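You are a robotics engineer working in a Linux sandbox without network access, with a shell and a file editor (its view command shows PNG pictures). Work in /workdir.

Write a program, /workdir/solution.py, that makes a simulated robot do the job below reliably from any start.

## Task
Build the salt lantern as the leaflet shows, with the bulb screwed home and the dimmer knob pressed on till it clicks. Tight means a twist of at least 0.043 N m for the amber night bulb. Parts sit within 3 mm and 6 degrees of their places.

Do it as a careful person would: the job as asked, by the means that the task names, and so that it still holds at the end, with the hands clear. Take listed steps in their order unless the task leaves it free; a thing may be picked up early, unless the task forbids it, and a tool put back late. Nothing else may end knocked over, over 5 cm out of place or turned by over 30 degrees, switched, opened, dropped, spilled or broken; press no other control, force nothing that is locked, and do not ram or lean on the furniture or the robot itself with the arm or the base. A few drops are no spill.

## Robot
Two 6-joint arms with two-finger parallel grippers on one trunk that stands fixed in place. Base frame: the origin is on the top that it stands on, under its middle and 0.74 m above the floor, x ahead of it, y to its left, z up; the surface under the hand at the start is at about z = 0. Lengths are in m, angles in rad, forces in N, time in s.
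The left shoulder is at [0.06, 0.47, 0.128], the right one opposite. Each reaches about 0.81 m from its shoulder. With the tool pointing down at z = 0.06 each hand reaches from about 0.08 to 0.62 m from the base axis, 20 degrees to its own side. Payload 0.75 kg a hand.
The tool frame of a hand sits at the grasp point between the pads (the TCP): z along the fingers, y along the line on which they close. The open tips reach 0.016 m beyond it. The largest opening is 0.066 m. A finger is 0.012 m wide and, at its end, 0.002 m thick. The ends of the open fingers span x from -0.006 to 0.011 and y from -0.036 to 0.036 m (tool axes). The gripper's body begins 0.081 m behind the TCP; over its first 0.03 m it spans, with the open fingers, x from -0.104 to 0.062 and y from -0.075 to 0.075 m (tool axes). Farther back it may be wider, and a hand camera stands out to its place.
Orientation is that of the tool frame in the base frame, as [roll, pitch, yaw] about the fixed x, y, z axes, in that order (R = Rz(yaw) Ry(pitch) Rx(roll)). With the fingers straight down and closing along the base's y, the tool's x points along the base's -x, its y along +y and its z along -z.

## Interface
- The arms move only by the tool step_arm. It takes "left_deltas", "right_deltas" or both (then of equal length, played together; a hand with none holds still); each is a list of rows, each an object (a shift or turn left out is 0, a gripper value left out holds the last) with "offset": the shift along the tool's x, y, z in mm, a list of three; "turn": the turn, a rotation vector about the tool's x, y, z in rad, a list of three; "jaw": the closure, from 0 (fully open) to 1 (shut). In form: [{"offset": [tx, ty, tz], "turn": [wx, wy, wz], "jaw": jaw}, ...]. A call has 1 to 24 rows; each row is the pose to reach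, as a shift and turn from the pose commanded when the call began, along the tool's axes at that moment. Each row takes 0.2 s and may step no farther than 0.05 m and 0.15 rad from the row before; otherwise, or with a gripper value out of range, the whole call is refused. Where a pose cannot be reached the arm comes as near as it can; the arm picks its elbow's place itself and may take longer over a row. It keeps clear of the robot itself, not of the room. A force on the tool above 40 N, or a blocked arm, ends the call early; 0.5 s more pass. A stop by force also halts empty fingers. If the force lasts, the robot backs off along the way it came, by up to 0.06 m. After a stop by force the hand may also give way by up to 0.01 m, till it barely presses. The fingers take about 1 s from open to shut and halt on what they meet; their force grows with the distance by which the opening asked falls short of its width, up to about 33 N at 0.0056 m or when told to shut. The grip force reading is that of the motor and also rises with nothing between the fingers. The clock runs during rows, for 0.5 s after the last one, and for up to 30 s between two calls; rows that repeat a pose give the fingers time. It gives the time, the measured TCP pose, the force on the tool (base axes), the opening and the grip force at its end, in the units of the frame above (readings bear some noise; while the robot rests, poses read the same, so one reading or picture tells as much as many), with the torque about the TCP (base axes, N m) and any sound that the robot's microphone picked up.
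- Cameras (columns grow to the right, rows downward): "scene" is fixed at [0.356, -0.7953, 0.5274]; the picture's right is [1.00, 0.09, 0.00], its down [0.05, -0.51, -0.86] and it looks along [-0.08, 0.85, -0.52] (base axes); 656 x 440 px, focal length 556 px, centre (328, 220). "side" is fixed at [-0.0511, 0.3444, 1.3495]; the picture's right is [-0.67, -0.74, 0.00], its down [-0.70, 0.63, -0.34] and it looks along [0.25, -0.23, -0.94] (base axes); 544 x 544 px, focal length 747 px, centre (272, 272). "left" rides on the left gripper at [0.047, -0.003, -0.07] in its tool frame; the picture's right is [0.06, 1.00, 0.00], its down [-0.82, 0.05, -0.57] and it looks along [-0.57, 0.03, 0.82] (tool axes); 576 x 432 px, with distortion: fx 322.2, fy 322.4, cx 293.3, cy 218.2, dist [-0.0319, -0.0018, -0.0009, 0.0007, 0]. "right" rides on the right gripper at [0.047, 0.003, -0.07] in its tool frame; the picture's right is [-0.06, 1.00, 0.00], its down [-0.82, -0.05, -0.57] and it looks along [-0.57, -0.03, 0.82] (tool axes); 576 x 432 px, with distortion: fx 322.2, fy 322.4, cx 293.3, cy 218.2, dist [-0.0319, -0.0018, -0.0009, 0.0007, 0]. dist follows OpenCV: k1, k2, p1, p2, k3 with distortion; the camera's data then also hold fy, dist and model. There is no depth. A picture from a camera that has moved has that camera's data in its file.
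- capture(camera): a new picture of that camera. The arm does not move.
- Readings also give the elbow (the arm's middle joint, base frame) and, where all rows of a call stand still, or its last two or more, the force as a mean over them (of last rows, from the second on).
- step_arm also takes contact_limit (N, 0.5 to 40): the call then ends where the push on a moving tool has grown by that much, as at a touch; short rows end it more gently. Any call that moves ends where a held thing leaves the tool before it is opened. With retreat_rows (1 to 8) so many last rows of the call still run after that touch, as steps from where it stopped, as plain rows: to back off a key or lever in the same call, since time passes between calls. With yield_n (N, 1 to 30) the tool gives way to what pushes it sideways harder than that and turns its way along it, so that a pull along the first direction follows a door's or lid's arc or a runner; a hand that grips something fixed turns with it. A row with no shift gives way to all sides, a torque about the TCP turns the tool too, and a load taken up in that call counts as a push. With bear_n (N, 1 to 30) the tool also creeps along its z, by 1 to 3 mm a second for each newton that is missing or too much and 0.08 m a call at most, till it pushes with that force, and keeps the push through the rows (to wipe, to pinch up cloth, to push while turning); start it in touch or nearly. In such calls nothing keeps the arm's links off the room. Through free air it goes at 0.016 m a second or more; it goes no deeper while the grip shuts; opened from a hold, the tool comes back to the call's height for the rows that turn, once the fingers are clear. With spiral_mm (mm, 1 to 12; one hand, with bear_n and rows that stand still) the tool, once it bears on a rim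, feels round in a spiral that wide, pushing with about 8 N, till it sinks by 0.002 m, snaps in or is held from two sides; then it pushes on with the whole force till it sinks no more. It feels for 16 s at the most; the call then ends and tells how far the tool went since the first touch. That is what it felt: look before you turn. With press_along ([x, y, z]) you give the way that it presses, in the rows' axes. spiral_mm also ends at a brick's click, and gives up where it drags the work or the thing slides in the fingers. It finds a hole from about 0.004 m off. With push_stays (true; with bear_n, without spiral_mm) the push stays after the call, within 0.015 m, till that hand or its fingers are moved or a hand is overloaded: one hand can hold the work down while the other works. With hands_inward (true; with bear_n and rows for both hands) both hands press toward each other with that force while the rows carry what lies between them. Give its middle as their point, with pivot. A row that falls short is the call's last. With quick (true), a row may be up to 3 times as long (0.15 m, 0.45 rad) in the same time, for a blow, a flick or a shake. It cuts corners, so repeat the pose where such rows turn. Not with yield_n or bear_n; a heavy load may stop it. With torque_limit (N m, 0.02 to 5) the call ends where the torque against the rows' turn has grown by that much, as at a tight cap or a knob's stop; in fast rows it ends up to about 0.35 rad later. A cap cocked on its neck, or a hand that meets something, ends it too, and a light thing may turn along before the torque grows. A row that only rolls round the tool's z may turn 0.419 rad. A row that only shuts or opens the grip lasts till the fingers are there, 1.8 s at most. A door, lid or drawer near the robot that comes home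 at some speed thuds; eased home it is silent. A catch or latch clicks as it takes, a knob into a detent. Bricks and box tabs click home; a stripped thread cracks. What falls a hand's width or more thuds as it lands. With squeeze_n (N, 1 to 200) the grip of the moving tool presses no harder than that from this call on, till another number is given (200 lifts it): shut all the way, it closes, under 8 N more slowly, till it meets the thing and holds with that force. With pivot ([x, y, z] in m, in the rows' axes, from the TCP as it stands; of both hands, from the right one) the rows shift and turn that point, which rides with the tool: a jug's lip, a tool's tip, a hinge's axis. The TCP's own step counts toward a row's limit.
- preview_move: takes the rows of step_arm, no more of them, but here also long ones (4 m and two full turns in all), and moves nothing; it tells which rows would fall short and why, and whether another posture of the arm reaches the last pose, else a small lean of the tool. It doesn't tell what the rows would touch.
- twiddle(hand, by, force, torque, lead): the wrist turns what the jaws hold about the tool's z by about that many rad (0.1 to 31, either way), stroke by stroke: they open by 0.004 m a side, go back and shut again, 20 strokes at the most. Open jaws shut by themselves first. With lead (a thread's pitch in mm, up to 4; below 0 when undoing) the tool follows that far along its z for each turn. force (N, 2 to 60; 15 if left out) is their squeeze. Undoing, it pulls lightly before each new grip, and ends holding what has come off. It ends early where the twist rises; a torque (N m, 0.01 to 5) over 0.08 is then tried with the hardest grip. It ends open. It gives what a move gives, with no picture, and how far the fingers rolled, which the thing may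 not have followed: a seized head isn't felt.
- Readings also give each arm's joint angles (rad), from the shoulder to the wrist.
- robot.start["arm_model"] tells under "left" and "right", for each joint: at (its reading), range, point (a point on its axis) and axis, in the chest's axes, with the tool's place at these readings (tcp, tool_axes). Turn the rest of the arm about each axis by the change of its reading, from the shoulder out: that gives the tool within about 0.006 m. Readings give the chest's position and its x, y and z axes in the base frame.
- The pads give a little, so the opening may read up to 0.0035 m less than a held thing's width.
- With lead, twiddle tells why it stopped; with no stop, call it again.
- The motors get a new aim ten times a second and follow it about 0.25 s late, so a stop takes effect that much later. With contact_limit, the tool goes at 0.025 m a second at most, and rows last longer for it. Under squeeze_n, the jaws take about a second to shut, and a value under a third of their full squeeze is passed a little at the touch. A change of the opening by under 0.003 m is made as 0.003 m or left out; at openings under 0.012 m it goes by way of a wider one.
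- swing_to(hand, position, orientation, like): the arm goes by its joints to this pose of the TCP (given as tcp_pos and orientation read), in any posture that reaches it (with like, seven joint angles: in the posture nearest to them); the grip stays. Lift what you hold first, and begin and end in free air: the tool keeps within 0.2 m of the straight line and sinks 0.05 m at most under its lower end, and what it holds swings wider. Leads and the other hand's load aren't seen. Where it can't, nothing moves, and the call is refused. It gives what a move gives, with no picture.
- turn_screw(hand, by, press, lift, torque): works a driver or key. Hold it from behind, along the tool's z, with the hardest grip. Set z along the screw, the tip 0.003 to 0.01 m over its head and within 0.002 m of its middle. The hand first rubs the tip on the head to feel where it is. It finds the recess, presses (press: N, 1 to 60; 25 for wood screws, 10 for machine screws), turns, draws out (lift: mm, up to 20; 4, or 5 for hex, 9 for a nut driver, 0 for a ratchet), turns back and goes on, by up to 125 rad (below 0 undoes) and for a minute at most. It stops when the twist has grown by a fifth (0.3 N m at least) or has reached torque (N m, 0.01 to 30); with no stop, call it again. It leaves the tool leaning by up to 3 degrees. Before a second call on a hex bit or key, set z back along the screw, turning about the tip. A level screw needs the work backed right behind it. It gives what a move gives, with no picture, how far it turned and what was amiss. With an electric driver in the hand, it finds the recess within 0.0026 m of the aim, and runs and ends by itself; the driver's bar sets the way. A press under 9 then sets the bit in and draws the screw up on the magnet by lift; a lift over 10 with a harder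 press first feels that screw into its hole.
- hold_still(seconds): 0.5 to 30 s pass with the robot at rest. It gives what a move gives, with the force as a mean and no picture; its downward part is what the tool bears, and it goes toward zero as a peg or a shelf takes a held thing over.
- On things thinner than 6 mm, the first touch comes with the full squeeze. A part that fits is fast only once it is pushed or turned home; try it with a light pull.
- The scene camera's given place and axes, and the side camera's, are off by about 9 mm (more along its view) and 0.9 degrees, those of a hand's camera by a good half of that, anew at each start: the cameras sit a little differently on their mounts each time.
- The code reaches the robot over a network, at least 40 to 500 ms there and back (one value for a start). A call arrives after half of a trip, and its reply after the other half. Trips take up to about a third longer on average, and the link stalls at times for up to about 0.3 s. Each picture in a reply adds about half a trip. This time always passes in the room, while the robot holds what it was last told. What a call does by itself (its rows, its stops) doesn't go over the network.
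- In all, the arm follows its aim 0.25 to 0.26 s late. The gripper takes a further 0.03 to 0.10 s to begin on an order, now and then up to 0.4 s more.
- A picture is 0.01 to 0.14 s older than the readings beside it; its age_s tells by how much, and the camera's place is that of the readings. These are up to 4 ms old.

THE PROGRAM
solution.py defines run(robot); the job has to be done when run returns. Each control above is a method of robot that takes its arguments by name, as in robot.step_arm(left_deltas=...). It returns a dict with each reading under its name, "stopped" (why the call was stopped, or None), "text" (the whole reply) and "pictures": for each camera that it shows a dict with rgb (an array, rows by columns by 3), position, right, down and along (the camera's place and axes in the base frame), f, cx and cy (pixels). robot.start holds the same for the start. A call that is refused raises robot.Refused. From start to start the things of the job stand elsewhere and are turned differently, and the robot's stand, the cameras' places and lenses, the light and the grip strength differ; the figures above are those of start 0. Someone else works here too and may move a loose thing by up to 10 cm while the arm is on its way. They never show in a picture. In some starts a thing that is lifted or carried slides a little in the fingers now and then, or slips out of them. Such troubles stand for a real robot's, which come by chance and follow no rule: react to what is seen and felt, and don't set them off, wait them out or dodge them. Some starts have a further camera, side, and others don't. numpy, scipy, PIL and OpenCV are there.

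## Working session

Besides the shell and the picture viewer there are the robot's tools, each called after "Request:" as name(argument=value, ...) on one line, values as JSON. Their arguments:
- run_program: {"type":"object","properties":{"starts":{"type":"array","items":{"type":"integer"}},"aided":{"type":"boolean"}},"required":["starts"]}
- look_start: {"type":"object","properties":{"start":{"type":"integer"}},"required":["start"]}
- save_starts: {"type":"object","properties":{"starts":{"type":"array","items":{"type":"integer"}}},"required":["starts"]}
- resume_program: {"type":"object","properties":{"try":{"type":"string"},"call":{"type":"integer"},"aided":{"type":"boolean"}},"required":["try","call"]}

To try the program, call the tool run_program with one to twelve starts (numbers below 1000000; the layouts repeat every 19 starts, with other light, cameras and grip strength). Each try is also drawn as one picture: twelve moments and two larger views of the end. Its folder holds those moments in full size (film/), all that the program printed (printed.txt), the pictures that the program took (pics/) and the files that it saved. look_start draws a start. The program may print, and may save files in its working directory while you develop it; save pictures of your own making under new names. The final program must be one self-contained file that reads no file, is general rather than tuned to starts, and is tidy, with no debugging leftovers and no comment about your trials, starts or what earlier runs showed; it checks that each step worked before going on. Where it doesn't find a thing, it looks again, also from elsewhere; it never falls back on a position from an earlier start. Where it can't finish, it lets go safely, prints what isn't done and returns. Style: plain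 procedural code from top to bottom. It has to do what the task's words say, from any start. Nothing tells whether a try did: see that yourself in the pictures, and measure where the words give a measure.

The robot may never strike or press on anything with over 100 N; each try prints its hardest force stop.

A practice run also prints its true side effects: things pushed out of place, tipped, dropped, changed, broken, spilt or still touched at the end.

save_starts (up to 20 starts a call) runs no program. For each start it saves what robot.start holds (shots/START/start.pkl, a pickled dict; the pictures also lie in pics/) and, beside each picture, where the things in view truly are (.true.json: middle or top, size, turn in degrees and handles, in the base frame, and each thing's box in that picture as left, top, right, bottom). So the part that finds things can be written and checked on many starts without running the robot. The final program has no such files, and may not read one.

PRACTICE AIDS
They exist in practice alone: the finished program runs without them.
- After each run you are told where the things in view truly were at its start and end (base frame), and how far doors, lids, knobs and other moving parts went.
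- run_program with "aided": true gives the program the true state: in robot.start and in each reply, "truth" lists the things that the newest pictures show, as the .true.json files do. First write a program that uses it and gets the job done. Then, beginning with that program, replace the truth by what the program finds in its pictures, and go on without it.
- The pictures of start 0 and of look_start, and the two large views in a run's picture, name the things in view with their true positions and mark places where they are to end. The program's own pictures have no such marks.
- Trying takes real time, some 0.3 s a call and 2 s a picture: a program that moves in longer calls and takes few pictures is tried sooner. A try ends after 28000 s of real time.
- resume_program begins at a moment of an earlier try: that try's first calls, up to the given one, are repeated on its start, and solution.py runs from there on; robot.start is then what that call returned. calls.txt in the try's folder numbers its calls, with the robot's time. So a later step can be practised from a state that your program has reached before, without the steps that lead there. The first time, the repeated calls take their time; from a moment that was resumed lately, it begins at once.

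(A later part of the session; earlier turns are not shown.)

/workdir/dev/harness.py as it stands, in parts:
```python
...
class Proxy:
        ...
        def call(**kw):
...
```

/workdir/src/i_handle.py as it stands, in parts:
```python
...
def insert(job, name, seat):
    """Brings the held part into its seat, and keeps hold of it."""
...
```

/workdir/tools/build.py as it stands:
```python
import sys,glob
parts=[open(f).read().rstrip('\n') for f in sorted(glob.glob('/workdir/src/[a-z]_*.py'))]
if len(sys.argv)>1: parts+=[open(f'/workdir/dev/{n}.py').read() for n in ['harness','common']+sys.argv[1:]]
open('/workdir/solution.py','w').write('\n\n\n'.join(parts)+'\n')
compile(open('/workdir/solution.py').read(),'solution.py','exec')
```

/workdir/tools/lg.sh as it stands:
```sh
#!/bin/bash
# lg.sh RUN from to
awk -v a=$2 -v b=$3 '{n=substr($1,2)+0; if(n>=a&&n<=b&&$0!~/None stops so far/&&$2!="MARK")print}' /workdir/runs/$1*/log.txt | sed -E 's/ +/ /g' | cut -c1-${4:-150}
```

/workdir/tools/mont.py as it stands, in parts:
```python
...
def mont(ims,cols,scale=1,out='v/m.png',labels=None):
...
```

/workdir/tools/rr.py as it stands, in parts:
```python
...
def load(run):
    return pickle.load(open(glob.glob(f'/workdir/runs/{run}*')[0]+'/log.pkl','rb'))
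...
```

View /workdir/runs/044_start228/film.png

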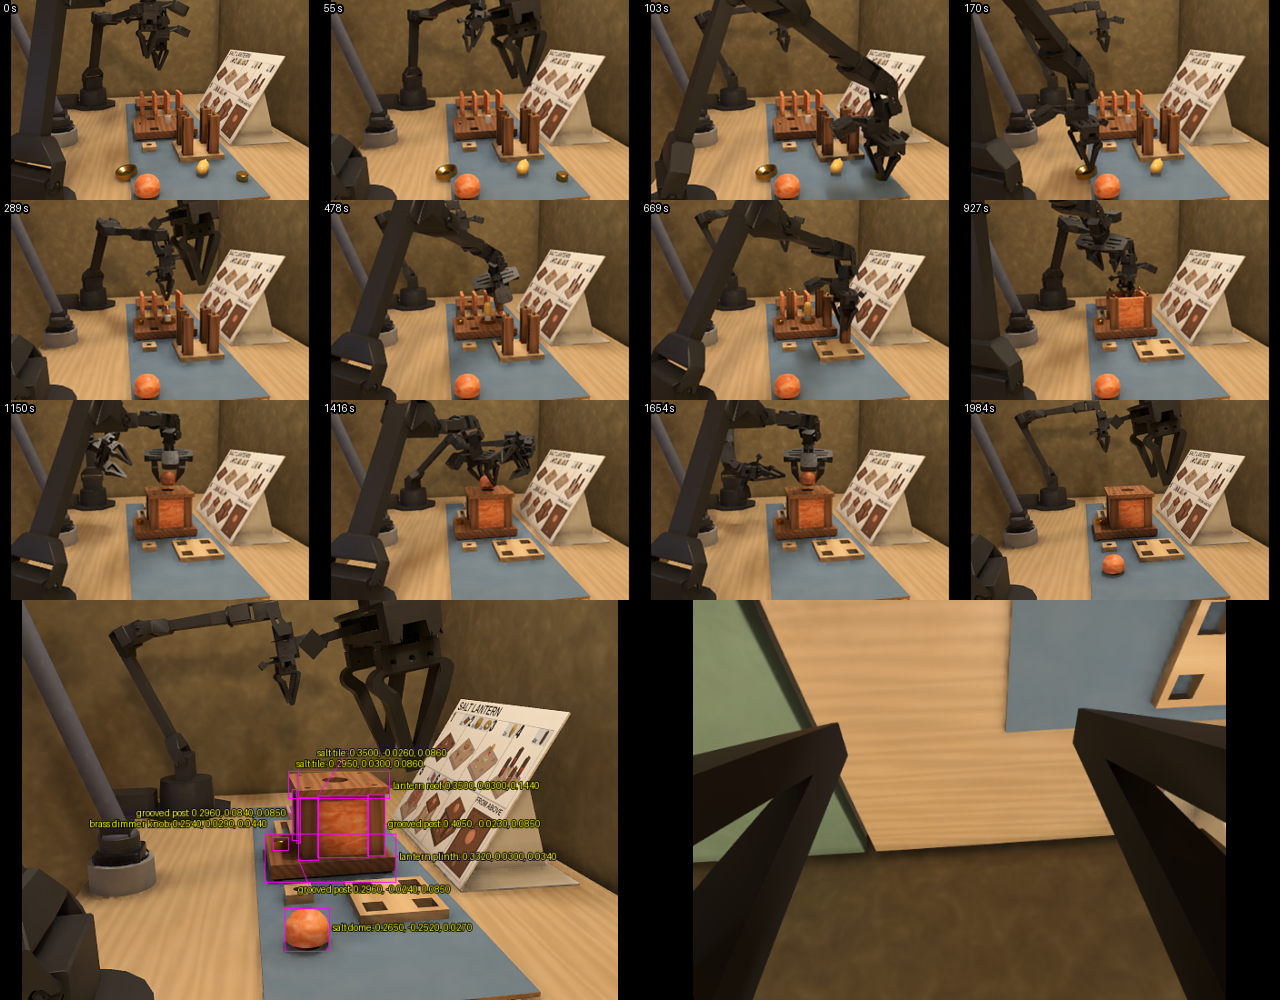

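View /workdir/runs/044_start234/film.png

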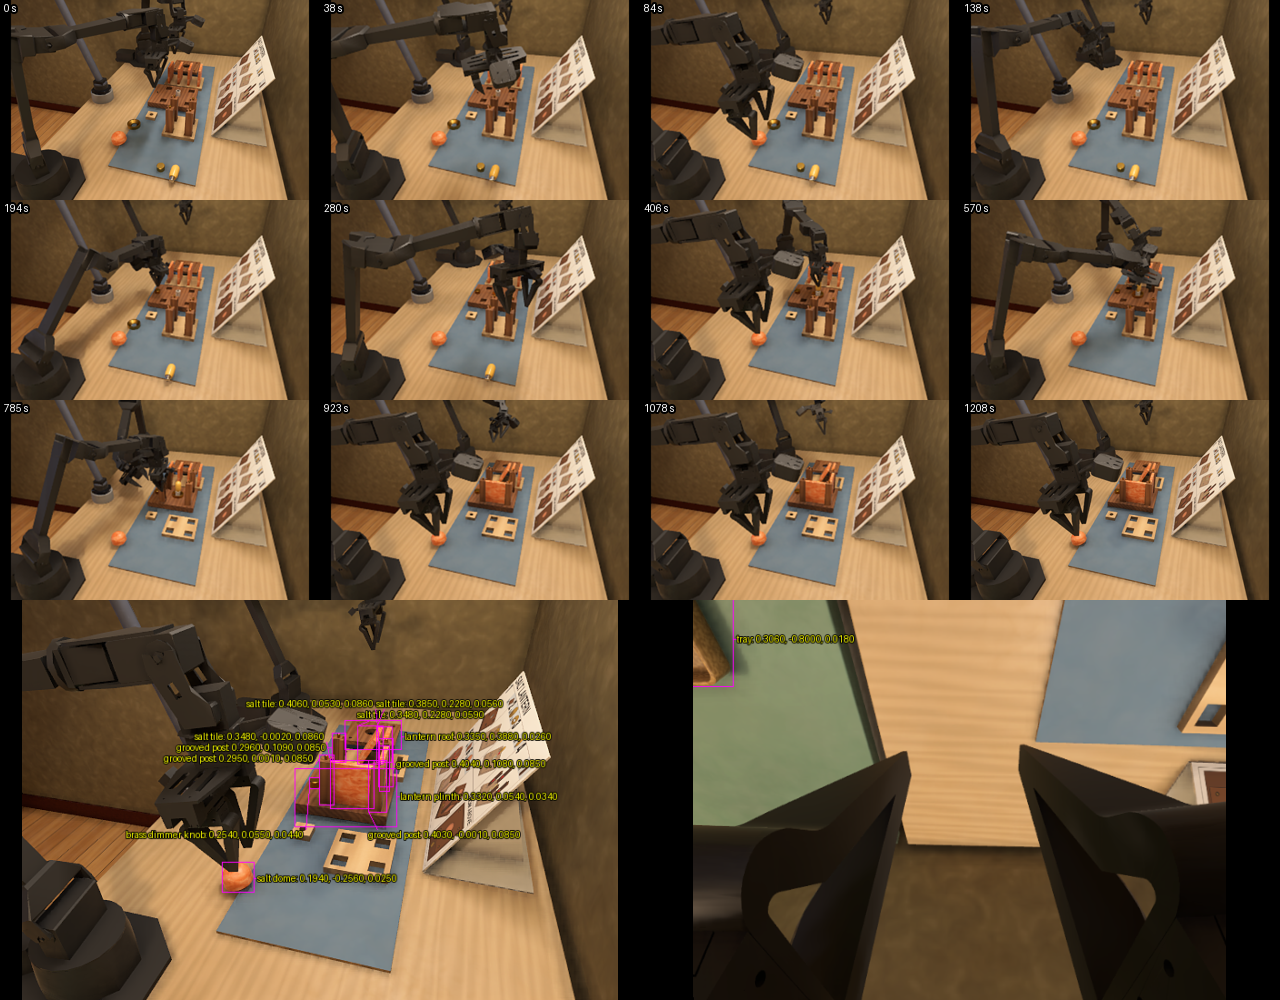

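```bash
cd /workdir; ls runs/044_start228 runs/044_start228/film; ls runs/044_start228/pics | wc -l; ls runs/044_start228/pics | tail -5; sed -n 490,600p runs/044_start228/calls.txt | cut -c1-220
```

```text
runs/044_start228:
calls.txt
film
film.png
pics
printed.txt
solution.py

runs/044_start228/film:
00_0s.png
01_55s.png
02_103s.png
03_170s.png
04_289s.png
05_478s.png
06_669s.png
07_927s.png
08_1150s.png
09_1416s.png
10_1654s.png
11_1984s.png
978
996_left.png
998_right.json
998_right.png
999_left.json
999_left.png
490 1072.1 s capture
491 1074.0 s step_arm
492 1074.1 s capture
493 1077.6 s step_arm
494 1079.3 s step_arm
495 1080.4 s step_arm
496 1082.8 s step_arm
497 1083.0 s capture
498 1088.8 s step_arm
499 1089.7 s step_arm
500 1096.9 s step_arm
501 1098.0 s step_arm
502 1099.2 s step_arm
503 1101.5 s step_arm
504 1101.6 s capture
505 1101.6 s capture
506 1104.3 s step_arm
507 1106.6 s step_arm
508 1106.7 s capture
509 1106.8 s capture
510 1110.8 s step_arm
511 1110.8 s capture
512 1110.9 s capture
513 1113.0 s step_arm
514 1113.1 s capture
515 1113.2 s capture
516 1115.8 s step_arm
517 1117.7 s step_arm
518 1117.8 s capture
519 1117.9 s capture
520 1121.5 s step_arm
521 1121.6 s capture
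522 1121.6 s capture
523 1123.8 s step_arm
524 1123.8 s capture
525 1123.9 s capture
526 1126.7 s step_arm
527 1128.9 s step_arm
528 1129.0 s capture
529 1129.0 s capture
530 1132.8 s step_arm
531 1132.9 s capture
532 1133.0 s capture
533 1135.1 s step_arm
534 1135.2 s capture
535 1135.3 s capture
536 1138.0 s step_arm
537 1140.6 s step_arm
538 1140.7 s capture
539 1140.8 s capture
540 1144.6 s step_arm
541 1144.6 s capture
542 1144.7 s capture
543 1146.8 s step_arm
544 1146.9 s capture
545 1147.0 s capture
546 1149.5 s step_arm
547 1152.3 s step_arm
548 1152.3 s capture
549 1152.4 s capture
550 1156.2 s step_arm
551 1156.3 s capture
552 1156.4 s capture
553 1158.5 s step_arm
554 1158.6 s capture
555 1158.7 s capture
556 1161.4 s step_arm
557 1164.2 s step_arm
558 1164.3 s capture
559 1164.3 s capture
560 1168.3 s step_arm
561 1168.4 s capture
562 1168.5 s capture
563 1171.0 s step_arm
564 1171.1 s capture
565 1171.2 s capture
566 1177.2 s step_arm
567 1178.4 s step_arm
568 1180.0 s step_arm
569 1185.2 s step_arm
570 1186.2 s step_arm
571 1188.8 s step_arm
572 1188.8 s capture
573 1188.9 s capture
574 1192.9 s step_arm
575 1193.0 s capture
576 1193.2 s capture
577 1195.4 s step_arm
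578 1195.5 s capture
579 1195.5 s capture
580 1198.3 s step_arm
581 1200.9 s step_arm
582 1201.0 s capture
583 1201.0 s capture
584 1204.9 s step_arm
585 1204.9 s capture
586 1205.0 s capture
587 1207.2 s step_arm
588 1207.2 s capture
589 1207.3 s capture
590 1210.1 s step_arm
591 1212.9 s step_arm
592 1213.0 s capture
593 1213.1 s capture
594 1216.9 s step_arm
595 1217.0 s capture
596 1217.1 s capture
597 1219.3 s step_arm
598 1219.4 s capture
599 1219.4 s capture
600 1222.2 s step_arm
```

```bash
cd /workdir && cat tools/mont.py | head -30; python3 - <<'E'
import sys,glob;sys.path.insert(0,'tools')
import cv2
from mont import mont
def m(run,ns,out,cols=3,s=0.9):
    fs=[glob.glob(f'runs/{run}/pics/{n:03d}_*.png')[0] for n in ns]
    mont([cv2.resize(cv2.imread(f),None,fx=s,fy=s) for f in fs],cols,1,out,[f.split('/')[-1] for f in fs])
m('044_start228',[497,508,509,511,512,514,515,521,522],'v/a.png')
fs=sorted(glob.glob('runs/044_start234/pics/*.png'),key=lambda f:int(f.split('/')[-1].split('_')[0]))
print([f.split('/')[-1][:-4] for f in fs[-60:]])
E
```

```text
import sys,cv2,numpy as np
def mont(ims,cols,scale=1,out='v/m.png',labels=None):
    o=[]
    for i,a in enumerate(ims):
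        a=cv2.resize(a,None,fx=scale,fy=scale,interpolation=cv2.INTER_CUBIC if scale>1 else cv2.INTER_AREA)
        if labels: cv2.putText(a,str(labels[i]),(5,18),0,0.55,(0,255,0),1,cv2.LINE_AA)
        o.append(a)
    H=max(a.shape[0] for a in o);W=max(a.shape[1] for a in o)
    o=[np.pad(a,((0,H-a.shape[0]),(0,W-a.shape[1]),(0,0))) for a in o]
    while len(o)%cols:o.append(o[0]*0)
    cv2.imwrite(out,np.vstack([np.hstack(o[i:i+cols]) for i in range(0,len(o),cols)]))
if __name__=='__main__':
    out,cols,scale=sys.argv[1],int(sys.argv[2]),float(sys.argv[3]); fs=sys.argv[4:]
    mont([cv2.imread(f) for f in fs],cols,scale,out,[f.split('/')[-1] for f in fs])Traceback (most recent call last):
  File "<stdin>", line 7, in <module>
  File "<stdin>", line 5, in m
IndexError: list index out of range
```

View /workdir/v/a.png

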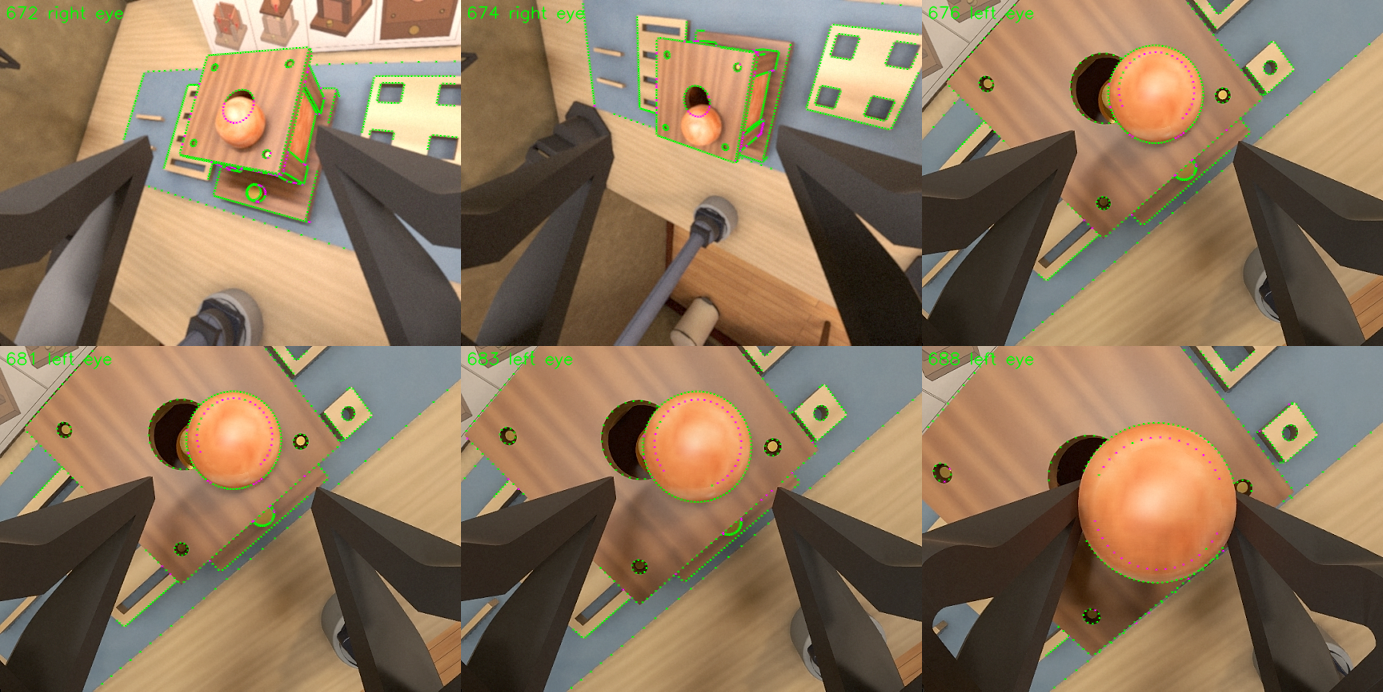

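```bash
cd /workdir && python3 - <<'E'
import glob
for r in ('044_start228','044_start234'):
    fs=sorted(glob.glob(f'runs/{r}/pics/*.png'),key=lambda f:int(f.split('/')[-1].split('_')[0]))
    ns=[f.split('/')[-1][:-4] for f in fs]
    print(len(ns),[n for n in ns if (485<int(n.split('_')[0])<540 if '228' in r else int(n.split('_')[0])>395)])
E
head -5 runs/044_start228/calls.txt; cat runs/044_start228/pics/996_left.json | head -c 900
```

```text
489 ['486_left', '492_left', '493_right', '496_left', '497_right', '501_left', '502_right', '505_left', '506_right', '510_left', '512_left', '517_left', '525_left', '526_right', '528_left', '529_right', '531_left', '532_right', '535_left', '536_right']
164 ['400_left', '406_left', '407_right', '409_left', '410_right', '414_left', '415_right', '418_left', '419_right', '424_left', '426_left', '431_left', '437_left', '439_left', '442_left', '446_left', '448_left', '450_left', '453_left', '455_left', '461_left', '468_left', '469_right', '472_left', '473_right', '475_left', '476_right', '480_left', '481_right', '484_left', '485_right', '491_left', '493_left', '496_left', '499_left', '501_left', '503_left', '507_left', '509_left', '511_left', '514_left', '516_left', '518_left', '521_left', '523_left', '525_left', '529_left', '531_left', '533_left', '536_left', '538_left', '540_left', '543_left', '545_left', '548_left']
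1 0.9 s swing_to
2 2.5 s step_arm
3 2.5 s capture
4 4.1 s step_arm
5 4.2 s capture
{"position": [0.4256, 0.1407, 0.2989], "right": [-0.8813, 0.4631, 0.0939], "down": [0.3781, 0.8103, -0.4477], "along": [-0.2834, -0.359, -0.8893], "f": 322.2, "cx": 293.3, "cy": 218.2, "fy": 322.4, "dist": [-0.0319, -0.0018, -0.0009, 0.0007, 0], "model": "radial", "age_s": 0.034}
```

```bash
cd /workdir && cat > tools/pics.py <<'E'
"""pics.py RUN call... : the pictures of a clean run, by the numbers in calls.txt"""
import sys,glob,cv2
sys.path.insert(0,'/workdir/tools')
from mont import mont
def files(run):
    fs=sorted(glob.glob(f'/workdir/runs/{run}/pics/*.png'),key=lambda f:int(f.split('/')[-1].split('_')[0]))
    fs=[f for f in fs if int(f.split('/')[-1].split('_')[0])>0]
    caps=[int(l.split()[0]) for l in open(f'/workdir/runs/{run}/calls.txt') if 'capture' in l]
    return dict(zip(caps[::-1],fs[::-1]))
if __name__=='__main__':
    F=files(sys.argv[1]);ns=[min(k for k in F if k>=int(n)) for n in sys.argv[2:]]
    mont([cv2.imread(F[n]) for n in ns],3,0.85,'/workdir/v/a.png',[f"{n} {F[n].split('_')[-1][:-4]}" for n in ns])
E
python3 tools/pics.py 044_start228 497 508 509 511 512 514 515 521 522
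```

```text
(no output)
```

View /workdir/v/a.png

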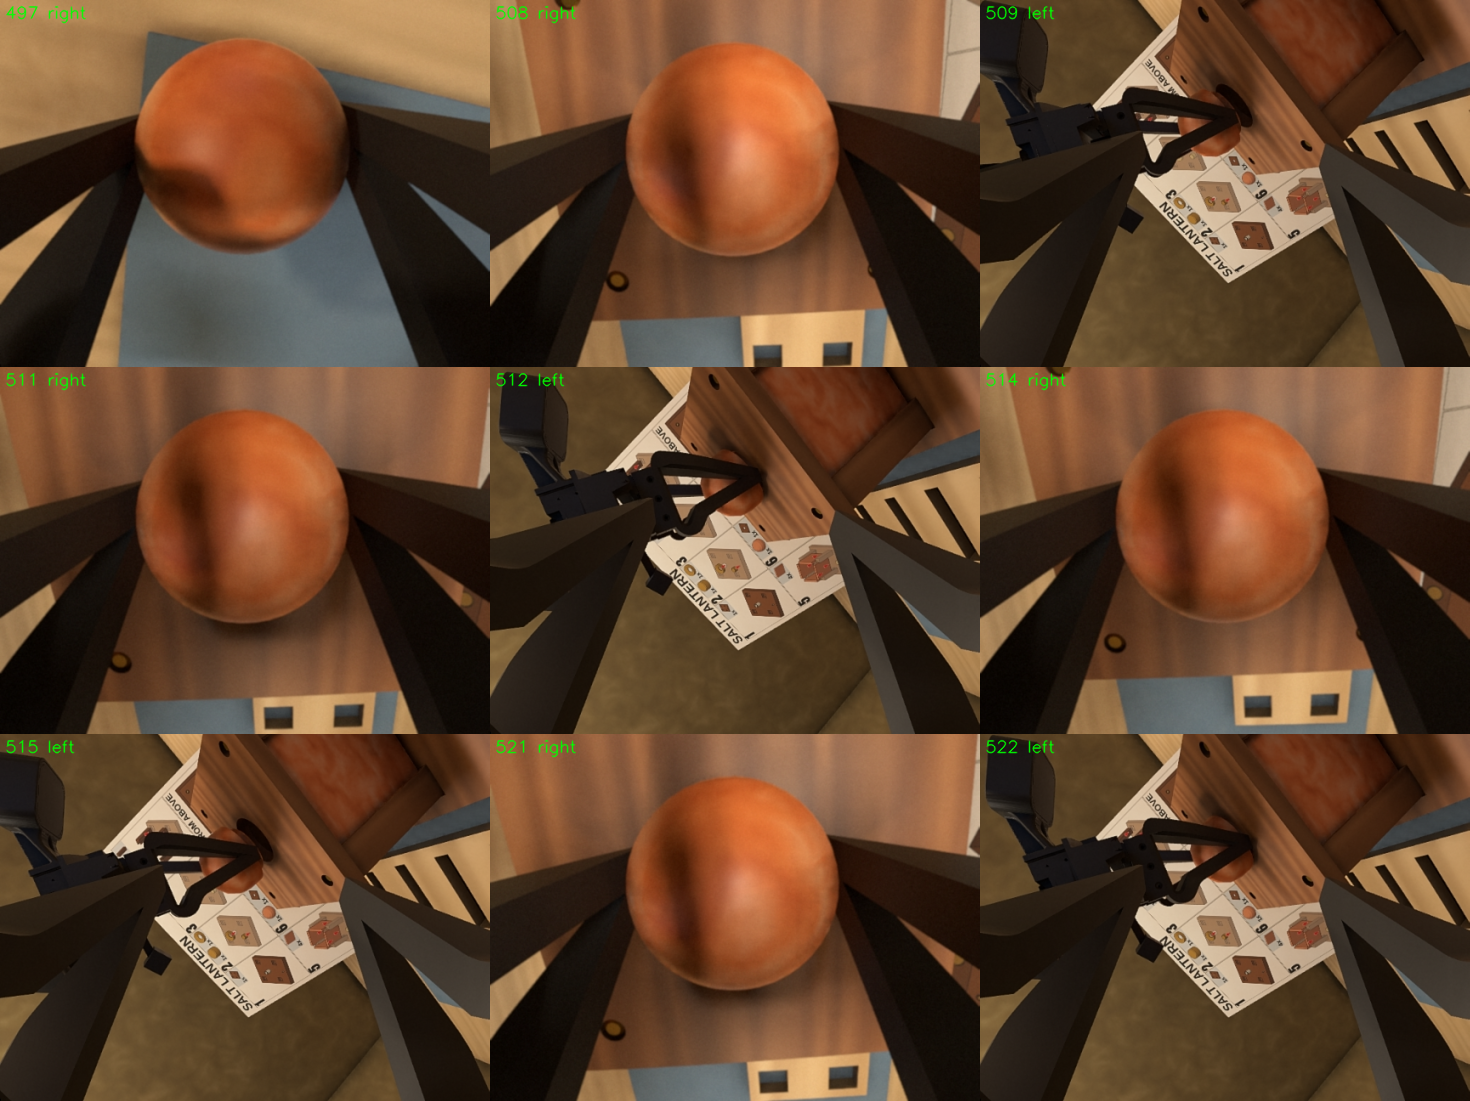

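```bash
cd /workdir && sed -n 425,493p runs/044_start234/calls.txt | awk '{printf "%s:%s:%s ",$1,$2,substr($4,1,3)}'; python3 tools/pics.py 044_start234 436 438 441 443 446 448 450 487 491
```

```text
425:1008.1:ste 426:1010.5:ste 427:1012.1:ste 428:1012.1:cap 429:1012.3:cap 430:1013.9:ste 431:1016.8:ste 432:1016.9:cap 433:1017.0:cap 434:1023.5:ste 435:1025.4:ste 436:1027.0:ste 437:1032.7:ste 438:1032.8:cap 439:1038.0:ste 440:1038.2:cap 441:1045.4:ste 442:1046.3:ste 443:1046.4:cap 444:1051.8:ste 445:1058.1:ste 446:1058.2:cap 447:1063.0:ste 448:1063.1:cap 449:1068.2:ste 450:1068.3:cap 451:1073.5:ste 452:1077.8:ste 453:1077.9:cap 454:1084.8:ste 455:1084.8:cap 456:1090.8:ste 457:1090.9:cap 458:1096.0:ste 459:1101.0:ste 460:1101.1:cap 461:1106.9:ste 462:1107.0:cap 463:1112.4:ste 464:1112.5:cap 465:1117.8:ste 466:1124.1:ste 467:1124.2:cap 468:1129.1:ste 469:1129.3:cap 470:1134.5:ste 471:1134.6:cap 472:1139.8:ste 473:1143.6:ste 474:1143.7:cap 475:1149.7:ste 476:1149.8:cap 477:1155.5:ste 478:1155.6:cap 479:1160.4:ste 480:1167.2:ste 481:1167.2:cap 482:1171.9:ste 483:1172.0:cap 484:1177.2:ste 485:1177.2:cap 486:1182.4:ste 487:1187.1:ste 488:1187.2:cap 489:1193.2:ste 490:1193.2:cap 491:1199.0:ste 492:1199.0:cap 493:1207.5:ste 
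```

View /workdir/v/a.png

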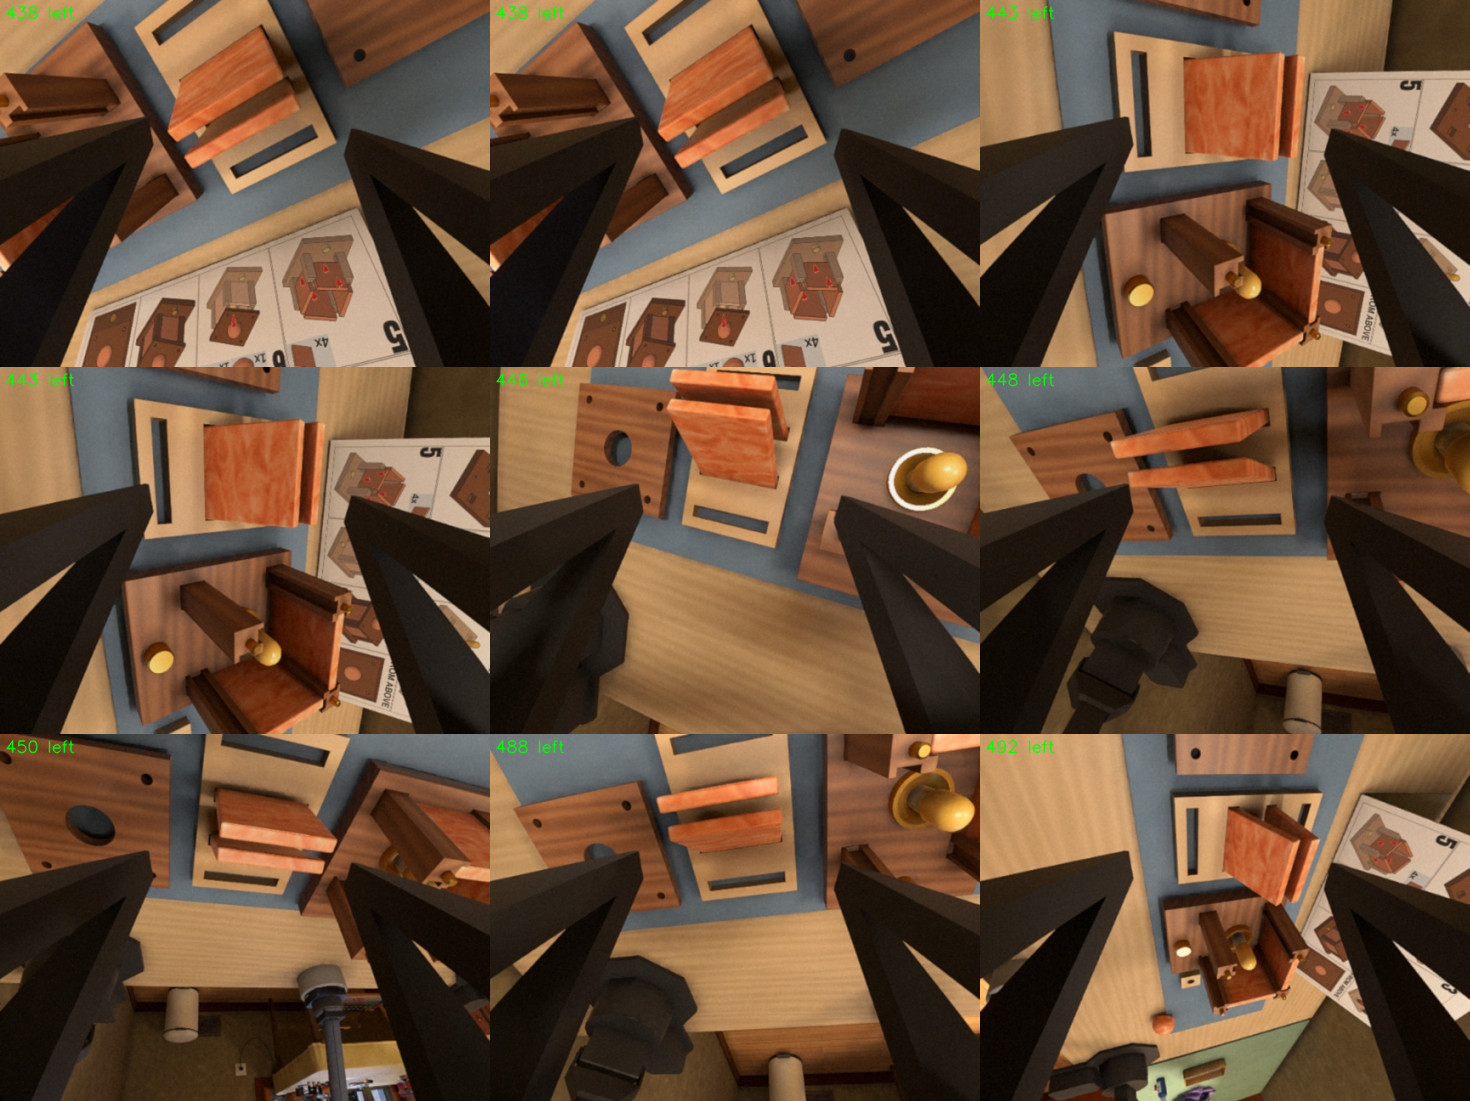

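```bash
cd /workdir && python3 tools/build.py lay full; grep -n "def hand_balls" -B22 -A22 src/d_arm.py
```

```text
109-        slopes = fix_slopes(fix, hand, q)
110-        news = six_of(inv(over_board(fix, hand, q)) @ seen) + slopes @ (fix - job['fix'])
111-        weight = np.linalg.inv(slopes @ job['spread'] @ slopes.T + noise)
112-        gain = job['spread'] @ slopes.T @ weight
113-        fix = job['fix'] + gain @ news
114-    surprise = news @ weight @ news
115-    if surprise < 60:
116-        job['fix'], job['spread'] = fix, job['spread'] - gain @ slopes @ job['spread']
117-    return surprise < 60
118-
119-
120-# ---------------------------------------------------------------- the arms' bulk
121-
122-FINGER_BALLS = MM * np.array([(-1, 2, 14, 2.5), (6, 2, 14, 2.5), (-3, 5, 2, 5), (7, 5, 2, 5), (-7, 9, -12, 7.5),
123-                              (8, 9, -12, 7.5), (-11, 13, -28, 10), (8, 13, -28, 10), (-16, 18, -48, 13),
124-                              (8, 18, -48, 13), (-22, 24, -70, 16), (8, 24, -70, 16), (-15, 8, -24, 5.5),
125-                              (-20, 10, -36, 6.5), (-25, 12, -49, 7)])
126-BODY_BALLS = MM * np.array([(x, y, -97, 18) for x in (-28, 0, 28) for y in (-58, -29, 0, 29, 58)]
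127-                           + [(50, -12, -82, 18), (50, 12, -82, 18), (-88, 0, -110, 29), (-58, 0, -115, 26),
128-                              (0, 0, -135, 45), (0, 0, -170, 42), (0, 0, -200, 42)])
129-
130-
131:def hand_balls(*gaps):
132-    """Balls (x, y, z, radius in the tool's axes) that fill the gripper's body, and the fingers at these openings."""
133-    fingers = [(FINGER_BALLS + (0, gap / 2, 0, 0)) * (1, side, 1, 1) for gap in gaps for side in (1, -1)]
134-    return np.vstack([*fingers, BODY_BALLS])
135-
136-
137-def hand_shape(gap):
138-    steps = MM * np.array([(2, 3, 15, 7, 2, 16), (0, 7, 28, 14, -14, 2), (-2, 13, 40, 22, -38, -14),
139-                           (-5, 23, 62, 38, -81, -38)])
140-    fingers = [block(x, side * (gap / 2 + y), *rest) for x, y, *rest in steps for side in (-1, 1)]
141-    return shape(solids=fingers + [block(0, 0, 0.090, 0.150, -0.115, -0.081), block(0.050, 0, 0.036, 0.056, -0.100, -0.064),
142-                                   block(-0.075, 0, 0.076, 0.050, -0.138, -0.086), rod(0, 0, 0.045, -0.240, -0.115)])
143-
144-
145-def limb(start, end, radius):
146-    along = unit(end - start)
147-    across = unit(np.cross(along, (0.1, 0.9, 0.3)))
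148-    return frame(pose(start, np.column_stack([across, np.cross(along, across), along])), use=0,
149-                 form=shape(solids=[rod(0, 0, radius, -radius, np.linalg.norm(end - start) + radius)]))
150-
151-
152-def place_arms(job):
153-    """Brings the board and the arms in the scene up to date."""
```

Request:
run_program(starts=[228,234], aided=true)

```text
start 228: the program ran to its end; ended at 1926 s after 1084 calls; force stops 0; side effects: none; picture: runs/045_start228/film.png
truly, at the start (base frame, m): lantern plinth middle [0.332, 0.027, 0.034], turned -90.0 degrees; brass reflector middle [0.2, -0.252, 0.011], turned 133.0 degrees; grooved post middle [0.364, -0.124, 0.069], turned -90.0 degrees; grooved post middle [0.363, -0.194, 0.069], turned -90.0 degrees; grooved post middle [0.434, -0.124, 0.069], turned -90.0 degrees; grooved post middle [0.433, -0.194, 0.069], turned -90.0 degrees; salt tile middle [0.276, 0.202, 0.056], turned -90.0 degrees; salt tile middle [0.326, 0.202, 0.056], turned -90.0 degrees; salt tile middle [0.376, 0.201, 0.056], turned -90.0 degrees; salt tile middle [0.426, 0.201, 0.056], turned -90.0 degrees; lantern roof middle [0.332, 0.362, 0.026], turned -90.0 degrees; salt dome middle [0.24, -0.346, 0.027], turned 77.0 degrees; amber night bulb middle [0.383, -0.273, 0.019], turned 68.0 degrees; brass dimmer knob middle [0.458, -0.324, 0.014], turned 37.0 degrees; project board middle [0.35, 0.026, 0.011], turned -90.0 degrees; lantern leaflet middle [0.614, 0.08, 0.133], turned -92.0 degrees
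truly, at the end (base frame, m): lantern plinth middle [0.333, 0.029, 0.034], turned -90.0 degrees; brass reflector middle [0.351, 0.03, 0.042], turned 45.0 degrees; grooved post middle [0.405, 0.084, 0.085], turned 0.0 degrees; grooved post middle [0.297, 0.083, 0.085], turned 90.0 degrees; grooved post middle [0.405, -0.024, 0.085], turned -89.0 degrees; grooved post middle [0.297, -0.025, 0.085], turned -180.0 degrees; salt tile middle [0.406, 0.03, 0.086], turned -90.0 degrees; salt tile middle [0.35, -0.026, 0.086], turned 0.0 degrees; salt tile middle [0.35, 0.086, 0.086], turned 0.0 degrees; salt tile middle [0.295, 0.029, 0.086], turned 89.0 degrees; lantern roof middle [0.351, 0.03, 0.144], turned 91.0 degrees; salt dome middle [0.35, 0.03, 0.163], turned -57.0 degrees; amber night bulb middle [0.351, 0.029, 0.078], turned 152.0 degrees; brass dimmer knob middle [0.255, 0.028, 0.044], turned -53.0 degrees
Setback: the dome does not go in.
Setback: the dome does not go in.
Setback: the dome does not go in.
Setback: the dome does not go in.
Setback: the dome does not go in.
Setback: the dome does not go in.
Setback: the dome does not go in.
Setback: the dome does not go in.
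The lantern is built.

start 234: the program ran to its end; ended at 1275 s after 562 calls; force stops 0; side effects: none; picture: runs/045_start234/film.png
truly, at the start (base frame, m): lantern plinth middle [0.332, 0.053, 0.034], turned -91.0 degrees; brass reflector middle [0.216, -0.159, 0.012], turned 176.0 degrees; grooved post middle [0.363, -0.097, 0.069], turned -91.0 degrees; grooved post middle [0.362, -0.167, 0.069], turned -91.0 degrees; grooved post middle [0.433, -0.098, 0.069], turned -91.0 degrees; grooved post middle [0.432, -0.168, 0.069], turned -91.0 degrees; salt tile middle [0.278, 0.229, 0.056], turned -91.0 degrees; salt tile middle [0.328, 0.228, 0.056], turned -91.0 degrees; salt tile middle [0.378, 0.228, 0.056], turned -91.0 degrees; salt tile middle [0.428, 0.227, 0.056], turned -91.0 degrees; lantern roof middle [0.335, 0.388, 0.026], turned -91.0 degrees; salt dome middle [0.195, -0.256, 0.025], turned 61.0 degrees; amber night bulb middle [0.417, -0.353, 0.019], turned -143.0 degrees; brass dimmer knob middle [0.372, -0.336, 0.014], turned 54.0 degrees; project board middle [0.35, 0.053, 0.011], turned -91.0 degrees; lantern leaflet middle [0.616, 0.064, 0.133], turned -92.0 degrees
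truly, at the end (base frame, m): lantern plinth middle [0.332, 0.054, 0.034], turned -91.0 degrees; brass reflector middle [0.351, 0.053, 0.042], turned 116.0 degrees; grooved post middle [0.405, 0.107, 0.085], turned -1.0 degrees; grooved post middle [0.297, 0.108, 0.085], turned 89.0 degrees; grooved post middle [0.295, 0.0, 0.085], turned 179.0 degrees; grooved post middle [0.403, -0.001, 0.085], turned -91.0 degrees; salt tile middle [0.349, -0.002, 0.086], turned 179.0 degrees; salt tile middle [0.406, 0.053, 0.086], turned 88.0 degrees; salt tile middle [0.352, 0.11, 0.086], turned -1.0 degrees; salt tile middle [0.294, 0.055, 0.086], turned 88.0 degrees; lantern roof middle [0.35, 0.054, 0.144], turned 89.0 degrees; salt dome middle [0.35, 0.053, 0.163], turned -80.0 degrees; brass dimmer knob middle [0.254, 0.054, 0.044], turned 52.0 degrees; tray middle [0.306, -0.8, 0.018], turned -90.0 degrees
Setback: the reflector slipped out of the fingers.
The lantern is built.
```

```bash
cd /workdir; python3 -c "
import pickle;print({k:v[0] for k,v in pickle.load(open('runs/045_start228/marks.pkl','rb')).items()})"; tools/lg.sh 045_start228 440 560 190 | head -90; tools/lg.sh 045_start228 1030 1100 190 | tail -30
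```

```text
{'step 1': 40, 'knob held': 51, 'knob in': 65, 'step 2': 69, 'step 3': 80, 'reflector held': 90, 'reflector in': 103, 'step 4': 107, 'bulb held': 138, 'bulb in': 150, 'step 5': 157, 'step 6': 191, 'post 2 held': 204, 'post 2 in': 219, 'step 7': 223, 'post 3 held': 236, 'post 3 in': 250, 'step 8': 254, 'post 1 held': 265, 'post 1 in': 278, 'step 9': 282, 'post 0 held': 294, 'post 0 in': 310, 'step 10': 314, 'tile 1 held': 326, 'tile 1 in': 341, 'step 11': 348, 'tile 0 held': 359, 'tile 0 in': 374, 'step 12': 378, 'tile 2 held': 391, 'tile 2 in': 408, 'step 13': 412, 'tile 3 held': 424, 'tile 3 in': 440, 'step 14': 444, 'roof held': 456, 'roof in': 470, 'step 15': 474, 'dome held': 1040, 'step 16': 550, 'step 17': 615, 'step 18': 688, 'step 19': 762, 'step 20': 826, 'step 21': 900, 'step 22': 974, 'step 23': 1040, 'dome in': 1077}
[440] look off [ 0.1 -1.1 1. -0.3 -0.1 -0.2] slip [-0.5 -0.1 -0.5 0. -0.6 -0.2] 0.98/85
[444] BUILT tile 3 3 [-0.8 -1. -0. 0.1 0.5 -1.1] 0.99/147
[446] PICK roof left tilt 0 z 10
[449] eye roof [ 0. -0.3 0. -0. -0. 0.1] 1.00/93
[451] eye roof [ 0.1 -0. 0. 0. -0. -0. ] 0.99/84
[454] got [0.6 0. 0.6] F [0.4 0.4 7.4] gap 50.3
[456] look ('left',) [False] board:1.00/29 roof:0.98/64
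[456] look off slip [ 0. 0.3 -0.5 -0.4 -0.3 0. ] 0.98/64
[461] carry off [-0.3 -0.5 -3.9 -0.3 -0. 0. ] F [ 0.8 -0.3 -2.4] gap 50.3
[462] carry off [ 1.3 -0.1 -0.5 0.1 -0.2 0. ] F [-2.4 3. -2.2] gap 50.3
[464] look off [ 1.6 -0.6 -0.4 -0.1 0.4 -0.2] slip [ 0.1 0.3 -0.6 -0.3 0.2 0.2] 0.94/230
[465] carry off [ 0. 0. 1.3 0.1 0.2 -0.2] F [-1.7 1.9 -1.6] gap 50.3
[467] look ('left', 'right') [False, True] board:0.84/118 roof:0.94/222 plinth:1.00/75 knob:0.75/65
[467] look off [ 0.1 0.3 1.1 0. 0.2 -0.1] slip [ 0. 0.3 -0.6 -0.2 0.2 0.1] 0.94/222
[467] ENTER roof True 6.72
[468] carry off [-0.2 1. 1.3 0.1 0.2 -0.2] F [ 0.7 -1.2 10.4] gap 50.3
[470] look ('left', 'right') [False, True] board:0.85/117 roof:0.91/220 plinth:1.00/75 knob:0.77/64
[470] look off [-0.1 0.8 1.6 0.1 0.1 -0.2] slip [ 0.1 0.3 -0.6 -0.3 0.1 0.1] 0.91/220
[474] BUILT roof 0 [ 0.1 0.2 0.6 0.1 0.2 -0.3] 0.92/267
[476] PICK dome right tilt 20 z 18
[480] eye dome [0.5 1.7 1.4 0. 0.3 0. ] 1.00/79
[482] look ('right',) [False] board:0.94/16
[482] eye dome [-0.2 0.1 0.2 0.2 0.4 -0. ] 1.00/78
[485] got [0.6 0. 0.8] F [0.9 0.2 8.5] gap 53.0
[487] look ('right',) [False] dome:0.92/59
[487] look off slip [-0.2 0.1 -0.2 -0.9 0.5 -0. ] 0.92/59
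[491] carry off [ 0.3 0.9 -2.8 0.5 -0.3 -0.1] F [-0.4 -2.7 -3.3] gap 53.0
[492] carry off [ 0.8 0.4 -2.3 0.1 0. -0.1] F [-2.5 -4.7 -3.3] gap 53.0
[494] look ('right', 'left') [False, False] board:0.90/20 dome:0.98/60
[494] look off [ 1.3 0.2 -1.7 -0.6 -0.4 -0.4] slip [-0.3 0. -0.5 -0.2 0.5 0.5] 0.98/60
[494] eye plinth [0. 0. 0. 0. 0. 0.] 0.00/0
[495] carry off [-0.2 -0.6 4.4 -0.3 0.5 0. ] F [-2.1 -4.8 0.8] gap 53.0
[497] look ('right', 'left') [False, False] dome:1.00/60
[497] look off [-0.3 -0.8 4.2 -0.5 0.6 0.4] slip [-0.3 0. -0.5 0. 0.6 0.2] 1.00/60
[497] ENTER dome False 2.76
[500] look ('right', 'left') [False, False] dome:1.00/59
[500] look off [-0.4 -0.2 16.9 0. 0.7 0.3] slip [-0.3 0. -0.5 -0.3 0.8 0.1] 1.00/59
[501] carry off [ 1. 0.5 -6.9 0.7 -0.4 0.1] F [ 3.7 6.9 -0.4] gap 53.0
[502] carry off [ 0.2 0. 1.1 -0.1 0.2 0.3] F [-2.3 -3.3 -2. ] gap 53.0
[504] look ('right', 'left') [False, False] board:0.96/23 dome:0.98/60
[504] look off [ 0.3 -0.2 1.1 -0.3 0.1 0. ] slip [-0.3 0. -0.5 -0.2 0.7 0.4] 0.98/60
[504] eye plinth [0. 0. 0. 0. 0. 0.] 0.00/0
[505] carry off [-0. -0.8 4. -0.6 -0. -0. ] F [-3. -5.7 0.5] gap 53.0
[507] look ('right', 'left') [False, False] dome:1.00/60
[507] look off [ 0. -0.6 4.3 -0.5 -0.2 0.1] slip [-0.3 0. -0.5 -0. 0.6 0.4] 1.00/60
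[507] ENTER dome False 2.68
[510] look ('right', 'left') [False, False] board:1.00/12 dome:1.00/60
[510] look off [ 1.3 -1.6 17.8 -0.4 -0.1 0.1] slip [-0.3 0. -0.5 -0.3 0.7 0.6] 1.00/60
[511] carry off [ 0.2 0.2 -4.6 0.4 -0.3 -0.1] F [ 3.5 6.1 -0.3] gap 53.0
[512] carry off [ 0.4 -0. 0.5 -0.2 -0. 0. ] F [-1.9 -5.2 -3.8] gap 53.0
[514] look ('right', 'left') [False, False] board:0.92/24 dome:0.98/60
[514] look off [ 0.4 -0.2 0.4 -0.3 -0.1 0.1] slip [-0.3 0. -0.5 -0.1 0.7 0.5] 0.98/60
[514] eye plinth [0. 0. 0. 0. 0. 0.] 0.00/0
[515] carry off [-0.8 -0.9 4.1 -0.3 0.2 -0.1] F [-3.1 -5.9 0.8] gap 53.0
[517] look ('right', 'left') [False, False] dome:1.00/60
[517] look off [-0.8 -0.7 4.4 -0.1 0.1 0.1] slip [-0.3 0. -0.5 -0.2 0.6 0.4] 1.00/60
[517] ENTER dome False 2.64
[520] look ('right', 'left') [False, False] dome:1.00/60
[520] look off [-0.3 -0.8 18. -0.2 0.1 -0.3] slip [-0.3 0. -0.5 -0.2 0.7 0.5] 1.00/60
[521] carry off [-0.1 0.7 -1.1 0.4 0.1 0.1] F [ 3.1 6.5 -0.1] gap 53.0
[522] carry off [-0.5 0.5 1.1 0.1 0.2 0. ] F [-1.2 -1.9 -1.2] gap 53.0
[524] look ('right', 'left') [False, False] board:0.92/24 dome:0.98/60
[524] look off [-0.5 0.2 0.8 -0.1 0.1 -0.2] slip [-0.3 0. -0.5 -0.2 0.7 0.8] 0.98/60
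[524] eye plinth [0. 0. 0. 0. 0. 0.] 0.00/0
[525] carry off [-0.5 -1. 4.1 -0.5 0.2 0.1] F [-3. -5.8 0. ] gap 53.0
[527] look ('right', 'left') [False, False] dome:1.00/60
[527] look off [-0.6 -0.7 4.2 -0.1 0.3 0.3] slip [-0.3 -0. -0.5 -0.3 0.6 0.6] 1.00/60
[527] ENTER dome False 2.75
[530] look ('right', 'left') [False, False] board:1.00/12 dome:1.00/60
[530] look off [ 0.5 -1.4 16.8 0.1 -0.2 0.5] slip [-0.3 0. -0.5 -0.3 0.6 0.6] 1.00/60
[531] carry off [ 0.1 -0.1 -0.7 0. 0. 0. ] F [3.9 6.4 1. ] gap 53.0
[532] carry off [-0.5 0.3 0.7 -0.1 0.1 0. ] F [-2.2 -5.5 -2.6] gap 53.0
[534] look ('right', 'left') [False, False] board:0.87/23 dome:0.98/60
[534] look off [-0.5 0.2 0.7 -0.2 0.1 -0.1] slip [-0.3 0. -0.5 -0.2 0.6 0.7] 0.98/60
[534] eye plinth [0. 0. 0. 0. 0. 0.] 0.00/0
[535] carry off [-0.2 -0.2 4.3 -0.6 0.2 -0.1] F [-2. -4. -0.5] gap 53.0
[537] look ('right', 'left') [False, False] dome:1.00/60
[537] look off [-0.2 -0.1 4.3 -0.5 0.1 0.2] slip [-0.3 0. -0.5 -0.1 0.6 0.4] 1.00/60
[537] ENTER dome False 2.67
[540] look ('right', 'left') [False, False] dome:1.00/60
[540] look off [ 1.4 -1.2 16.1 -0.6 0.4 0.2] slip [-0.3 0. -0.5 -0.1 0.8 0.2] 1.00/60
[541] carry off [-0.6 0. -0.8 -0. -0.1 -0.1] F [ 4.2 6.6 -0.5] gap 53.0
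[542] carry off [-0.5 -0.1 2.3 -0.3 0.2 -0.2] F [-1.5 -4. -3.2] gap 53.0
[544] look ('right', 'left') [False, False] board:0.95/22 dome:0.98/60
[544] look off [-0.4 -0.3 2.4 -0.3 -0. -0.6] slip [-0.3 0. -0.5 -0.2 0.7 0.7] 0.98/60
[544] eye plinth [0. 0. 0. 0. 0. 0.] 0.00/0
[545] carry off [ 1.1 -0.3 4.5 -0.4 -0. 0.1] F [-1.8 -4.2 -0.6] gap 53.0
[547] look ('right', 'left') [False, False] dome:0.98/60
[547] look off [ 1. -0.1 4.4 -0.3 -0.1 0. ] slip [-0.3 0. -0.5 -0.3 0.5 0.8] 0.98/60
[547] ENTER dome False 2.56
[1050] ENTER dome False 2.68
[1053] look ('right', 'left') [False, True] board:0.88/59 plinth:0.95/38 dome:0.80/133
[1053] look off [ 0. -1.7 15. -0.7 -0.4 -1.1] slip [-0.8 0.1 -0.3 0.4 -0.9 -3.6] 0.80/133
[1054] carry off [ 1.1 -0.2 -1.6 0.4 -0.3 -0.2] F [ 1.7 5.5 -0.9] gap 52.6
[1055] carry off [-0.4 -0.1 2.2 0.1 0.1 0.2] F [-2.2 -5.3 -3.3] gap 52.6
[1057] look ('right', 'left') [False, True] board:0.92/73 plinth:0.92/38 dome:0.81/132
[1057] look off [-0.5 -0.2 2.4 0.3 0.7 0.2] slip [-0.8 0.1 -0.3 0.3 -0.4 -3.8] 0.81/132
[1058] carry off [-0.7 -0.6 4.6 -0.2 0.5 -0.4] F [-2.3 -4.1 -0.7] gap 52.6
[1060] look ('right', 'left') [False, True] board:0.90/51 plinth:0.95/38 dome:0.83/113
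[1060] look off [-0.8 -0.7 4.5 -0. 0.2 -0.4] slip [-0.8 0.1 -0.3 0.1 -0.7 -3.7] 0.83/113
[1060] ENTER dome False 2.54
[1063] look ('right', 'left') [False, True] board:0.93/61 plinth:0.92/38 dome:0.82/134
[1063] look off [-1. -1.2 19.9 -0. 0.7 -0.8] slip [-0.9 0.1 -0.3 -0.1 -0.1 -3.5] 0.82/134
[1064] carry off [-0.1 -0. -1.4 -0.1 -0.1 -0.1] F [ 2.9 6.7 -0.6] gap 52.3
[1065] carry off [-0.7 -0.3 -0.2 0.1 -0.1 -0.1] F [-3. -4.9 -4.4] gap 52.3
[1067] look ('right', 'left') [False, True] board:0.92/71 plinth:0.95/38 dome:0.86/135
[1067] look off [-1.2 -0.2 -2.5 0.3 2.6 -0.4] slip [-2. 0. 1.9 -0.5 2.4 -3.3] 0.86/135
[1068] carry off [ 0.3 0.6 0.1 -0.1 -0.2 0.2] F [-1.1 -3.2 -1.6] gap 52.3
[1069] carry off [-0.4 -0.1 0.1 -0. 0. -0.4] F [-2.7 -4.8 -3. ] gap 52.3
[1071] look ('right', 'left') [False, True] board:0.93/72 plinth:0.95/38 dome:0.92/135
[1071] look off [-0.2 -0.2 -0.2 -0.3 0.2 -1. ] slip [-2. 0.1 1.9 -0.3 2.8 -2.6] 0.92/135
[1072] carry off [-0.6 -0.7 2.1 -0.1 0.5 0. ] F [-2.6 -5.1 -1.5] gap 52.3
[1074] look ('right', 'left') [False, True] board:0.92/52 plinth:0.95/38 dome:0.86/117
[1074] look off [-0.6 -1. 2.1 -0.2 0.6 -0.6] slip [-2. 0. 1.9 -0.4 2.8 -1.9] 0.86/117
[1074] ENTER dome True 4.90
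[1075] carry off [-0. -1. 4. -0.2 0.6 -0. ] F [-1.9 -2.8 0.5] gap 52.3
[1077] look ('right', 'left') [False, True] board:0.92/50 plinth:0.95/38 dome:0.86/118
[1077] look off [-0.1 -0.9 4. -0. 0.6 -0.8] slip [-2. 0.1 1.9 -0.7 2.8 -1.3] 0.86/118
[1081] BUILT dome 0 [-0.2 -1.1 0.4 0.2 -0.3 -0. ] 0.96/131
[1084] END cpu 150.40
```

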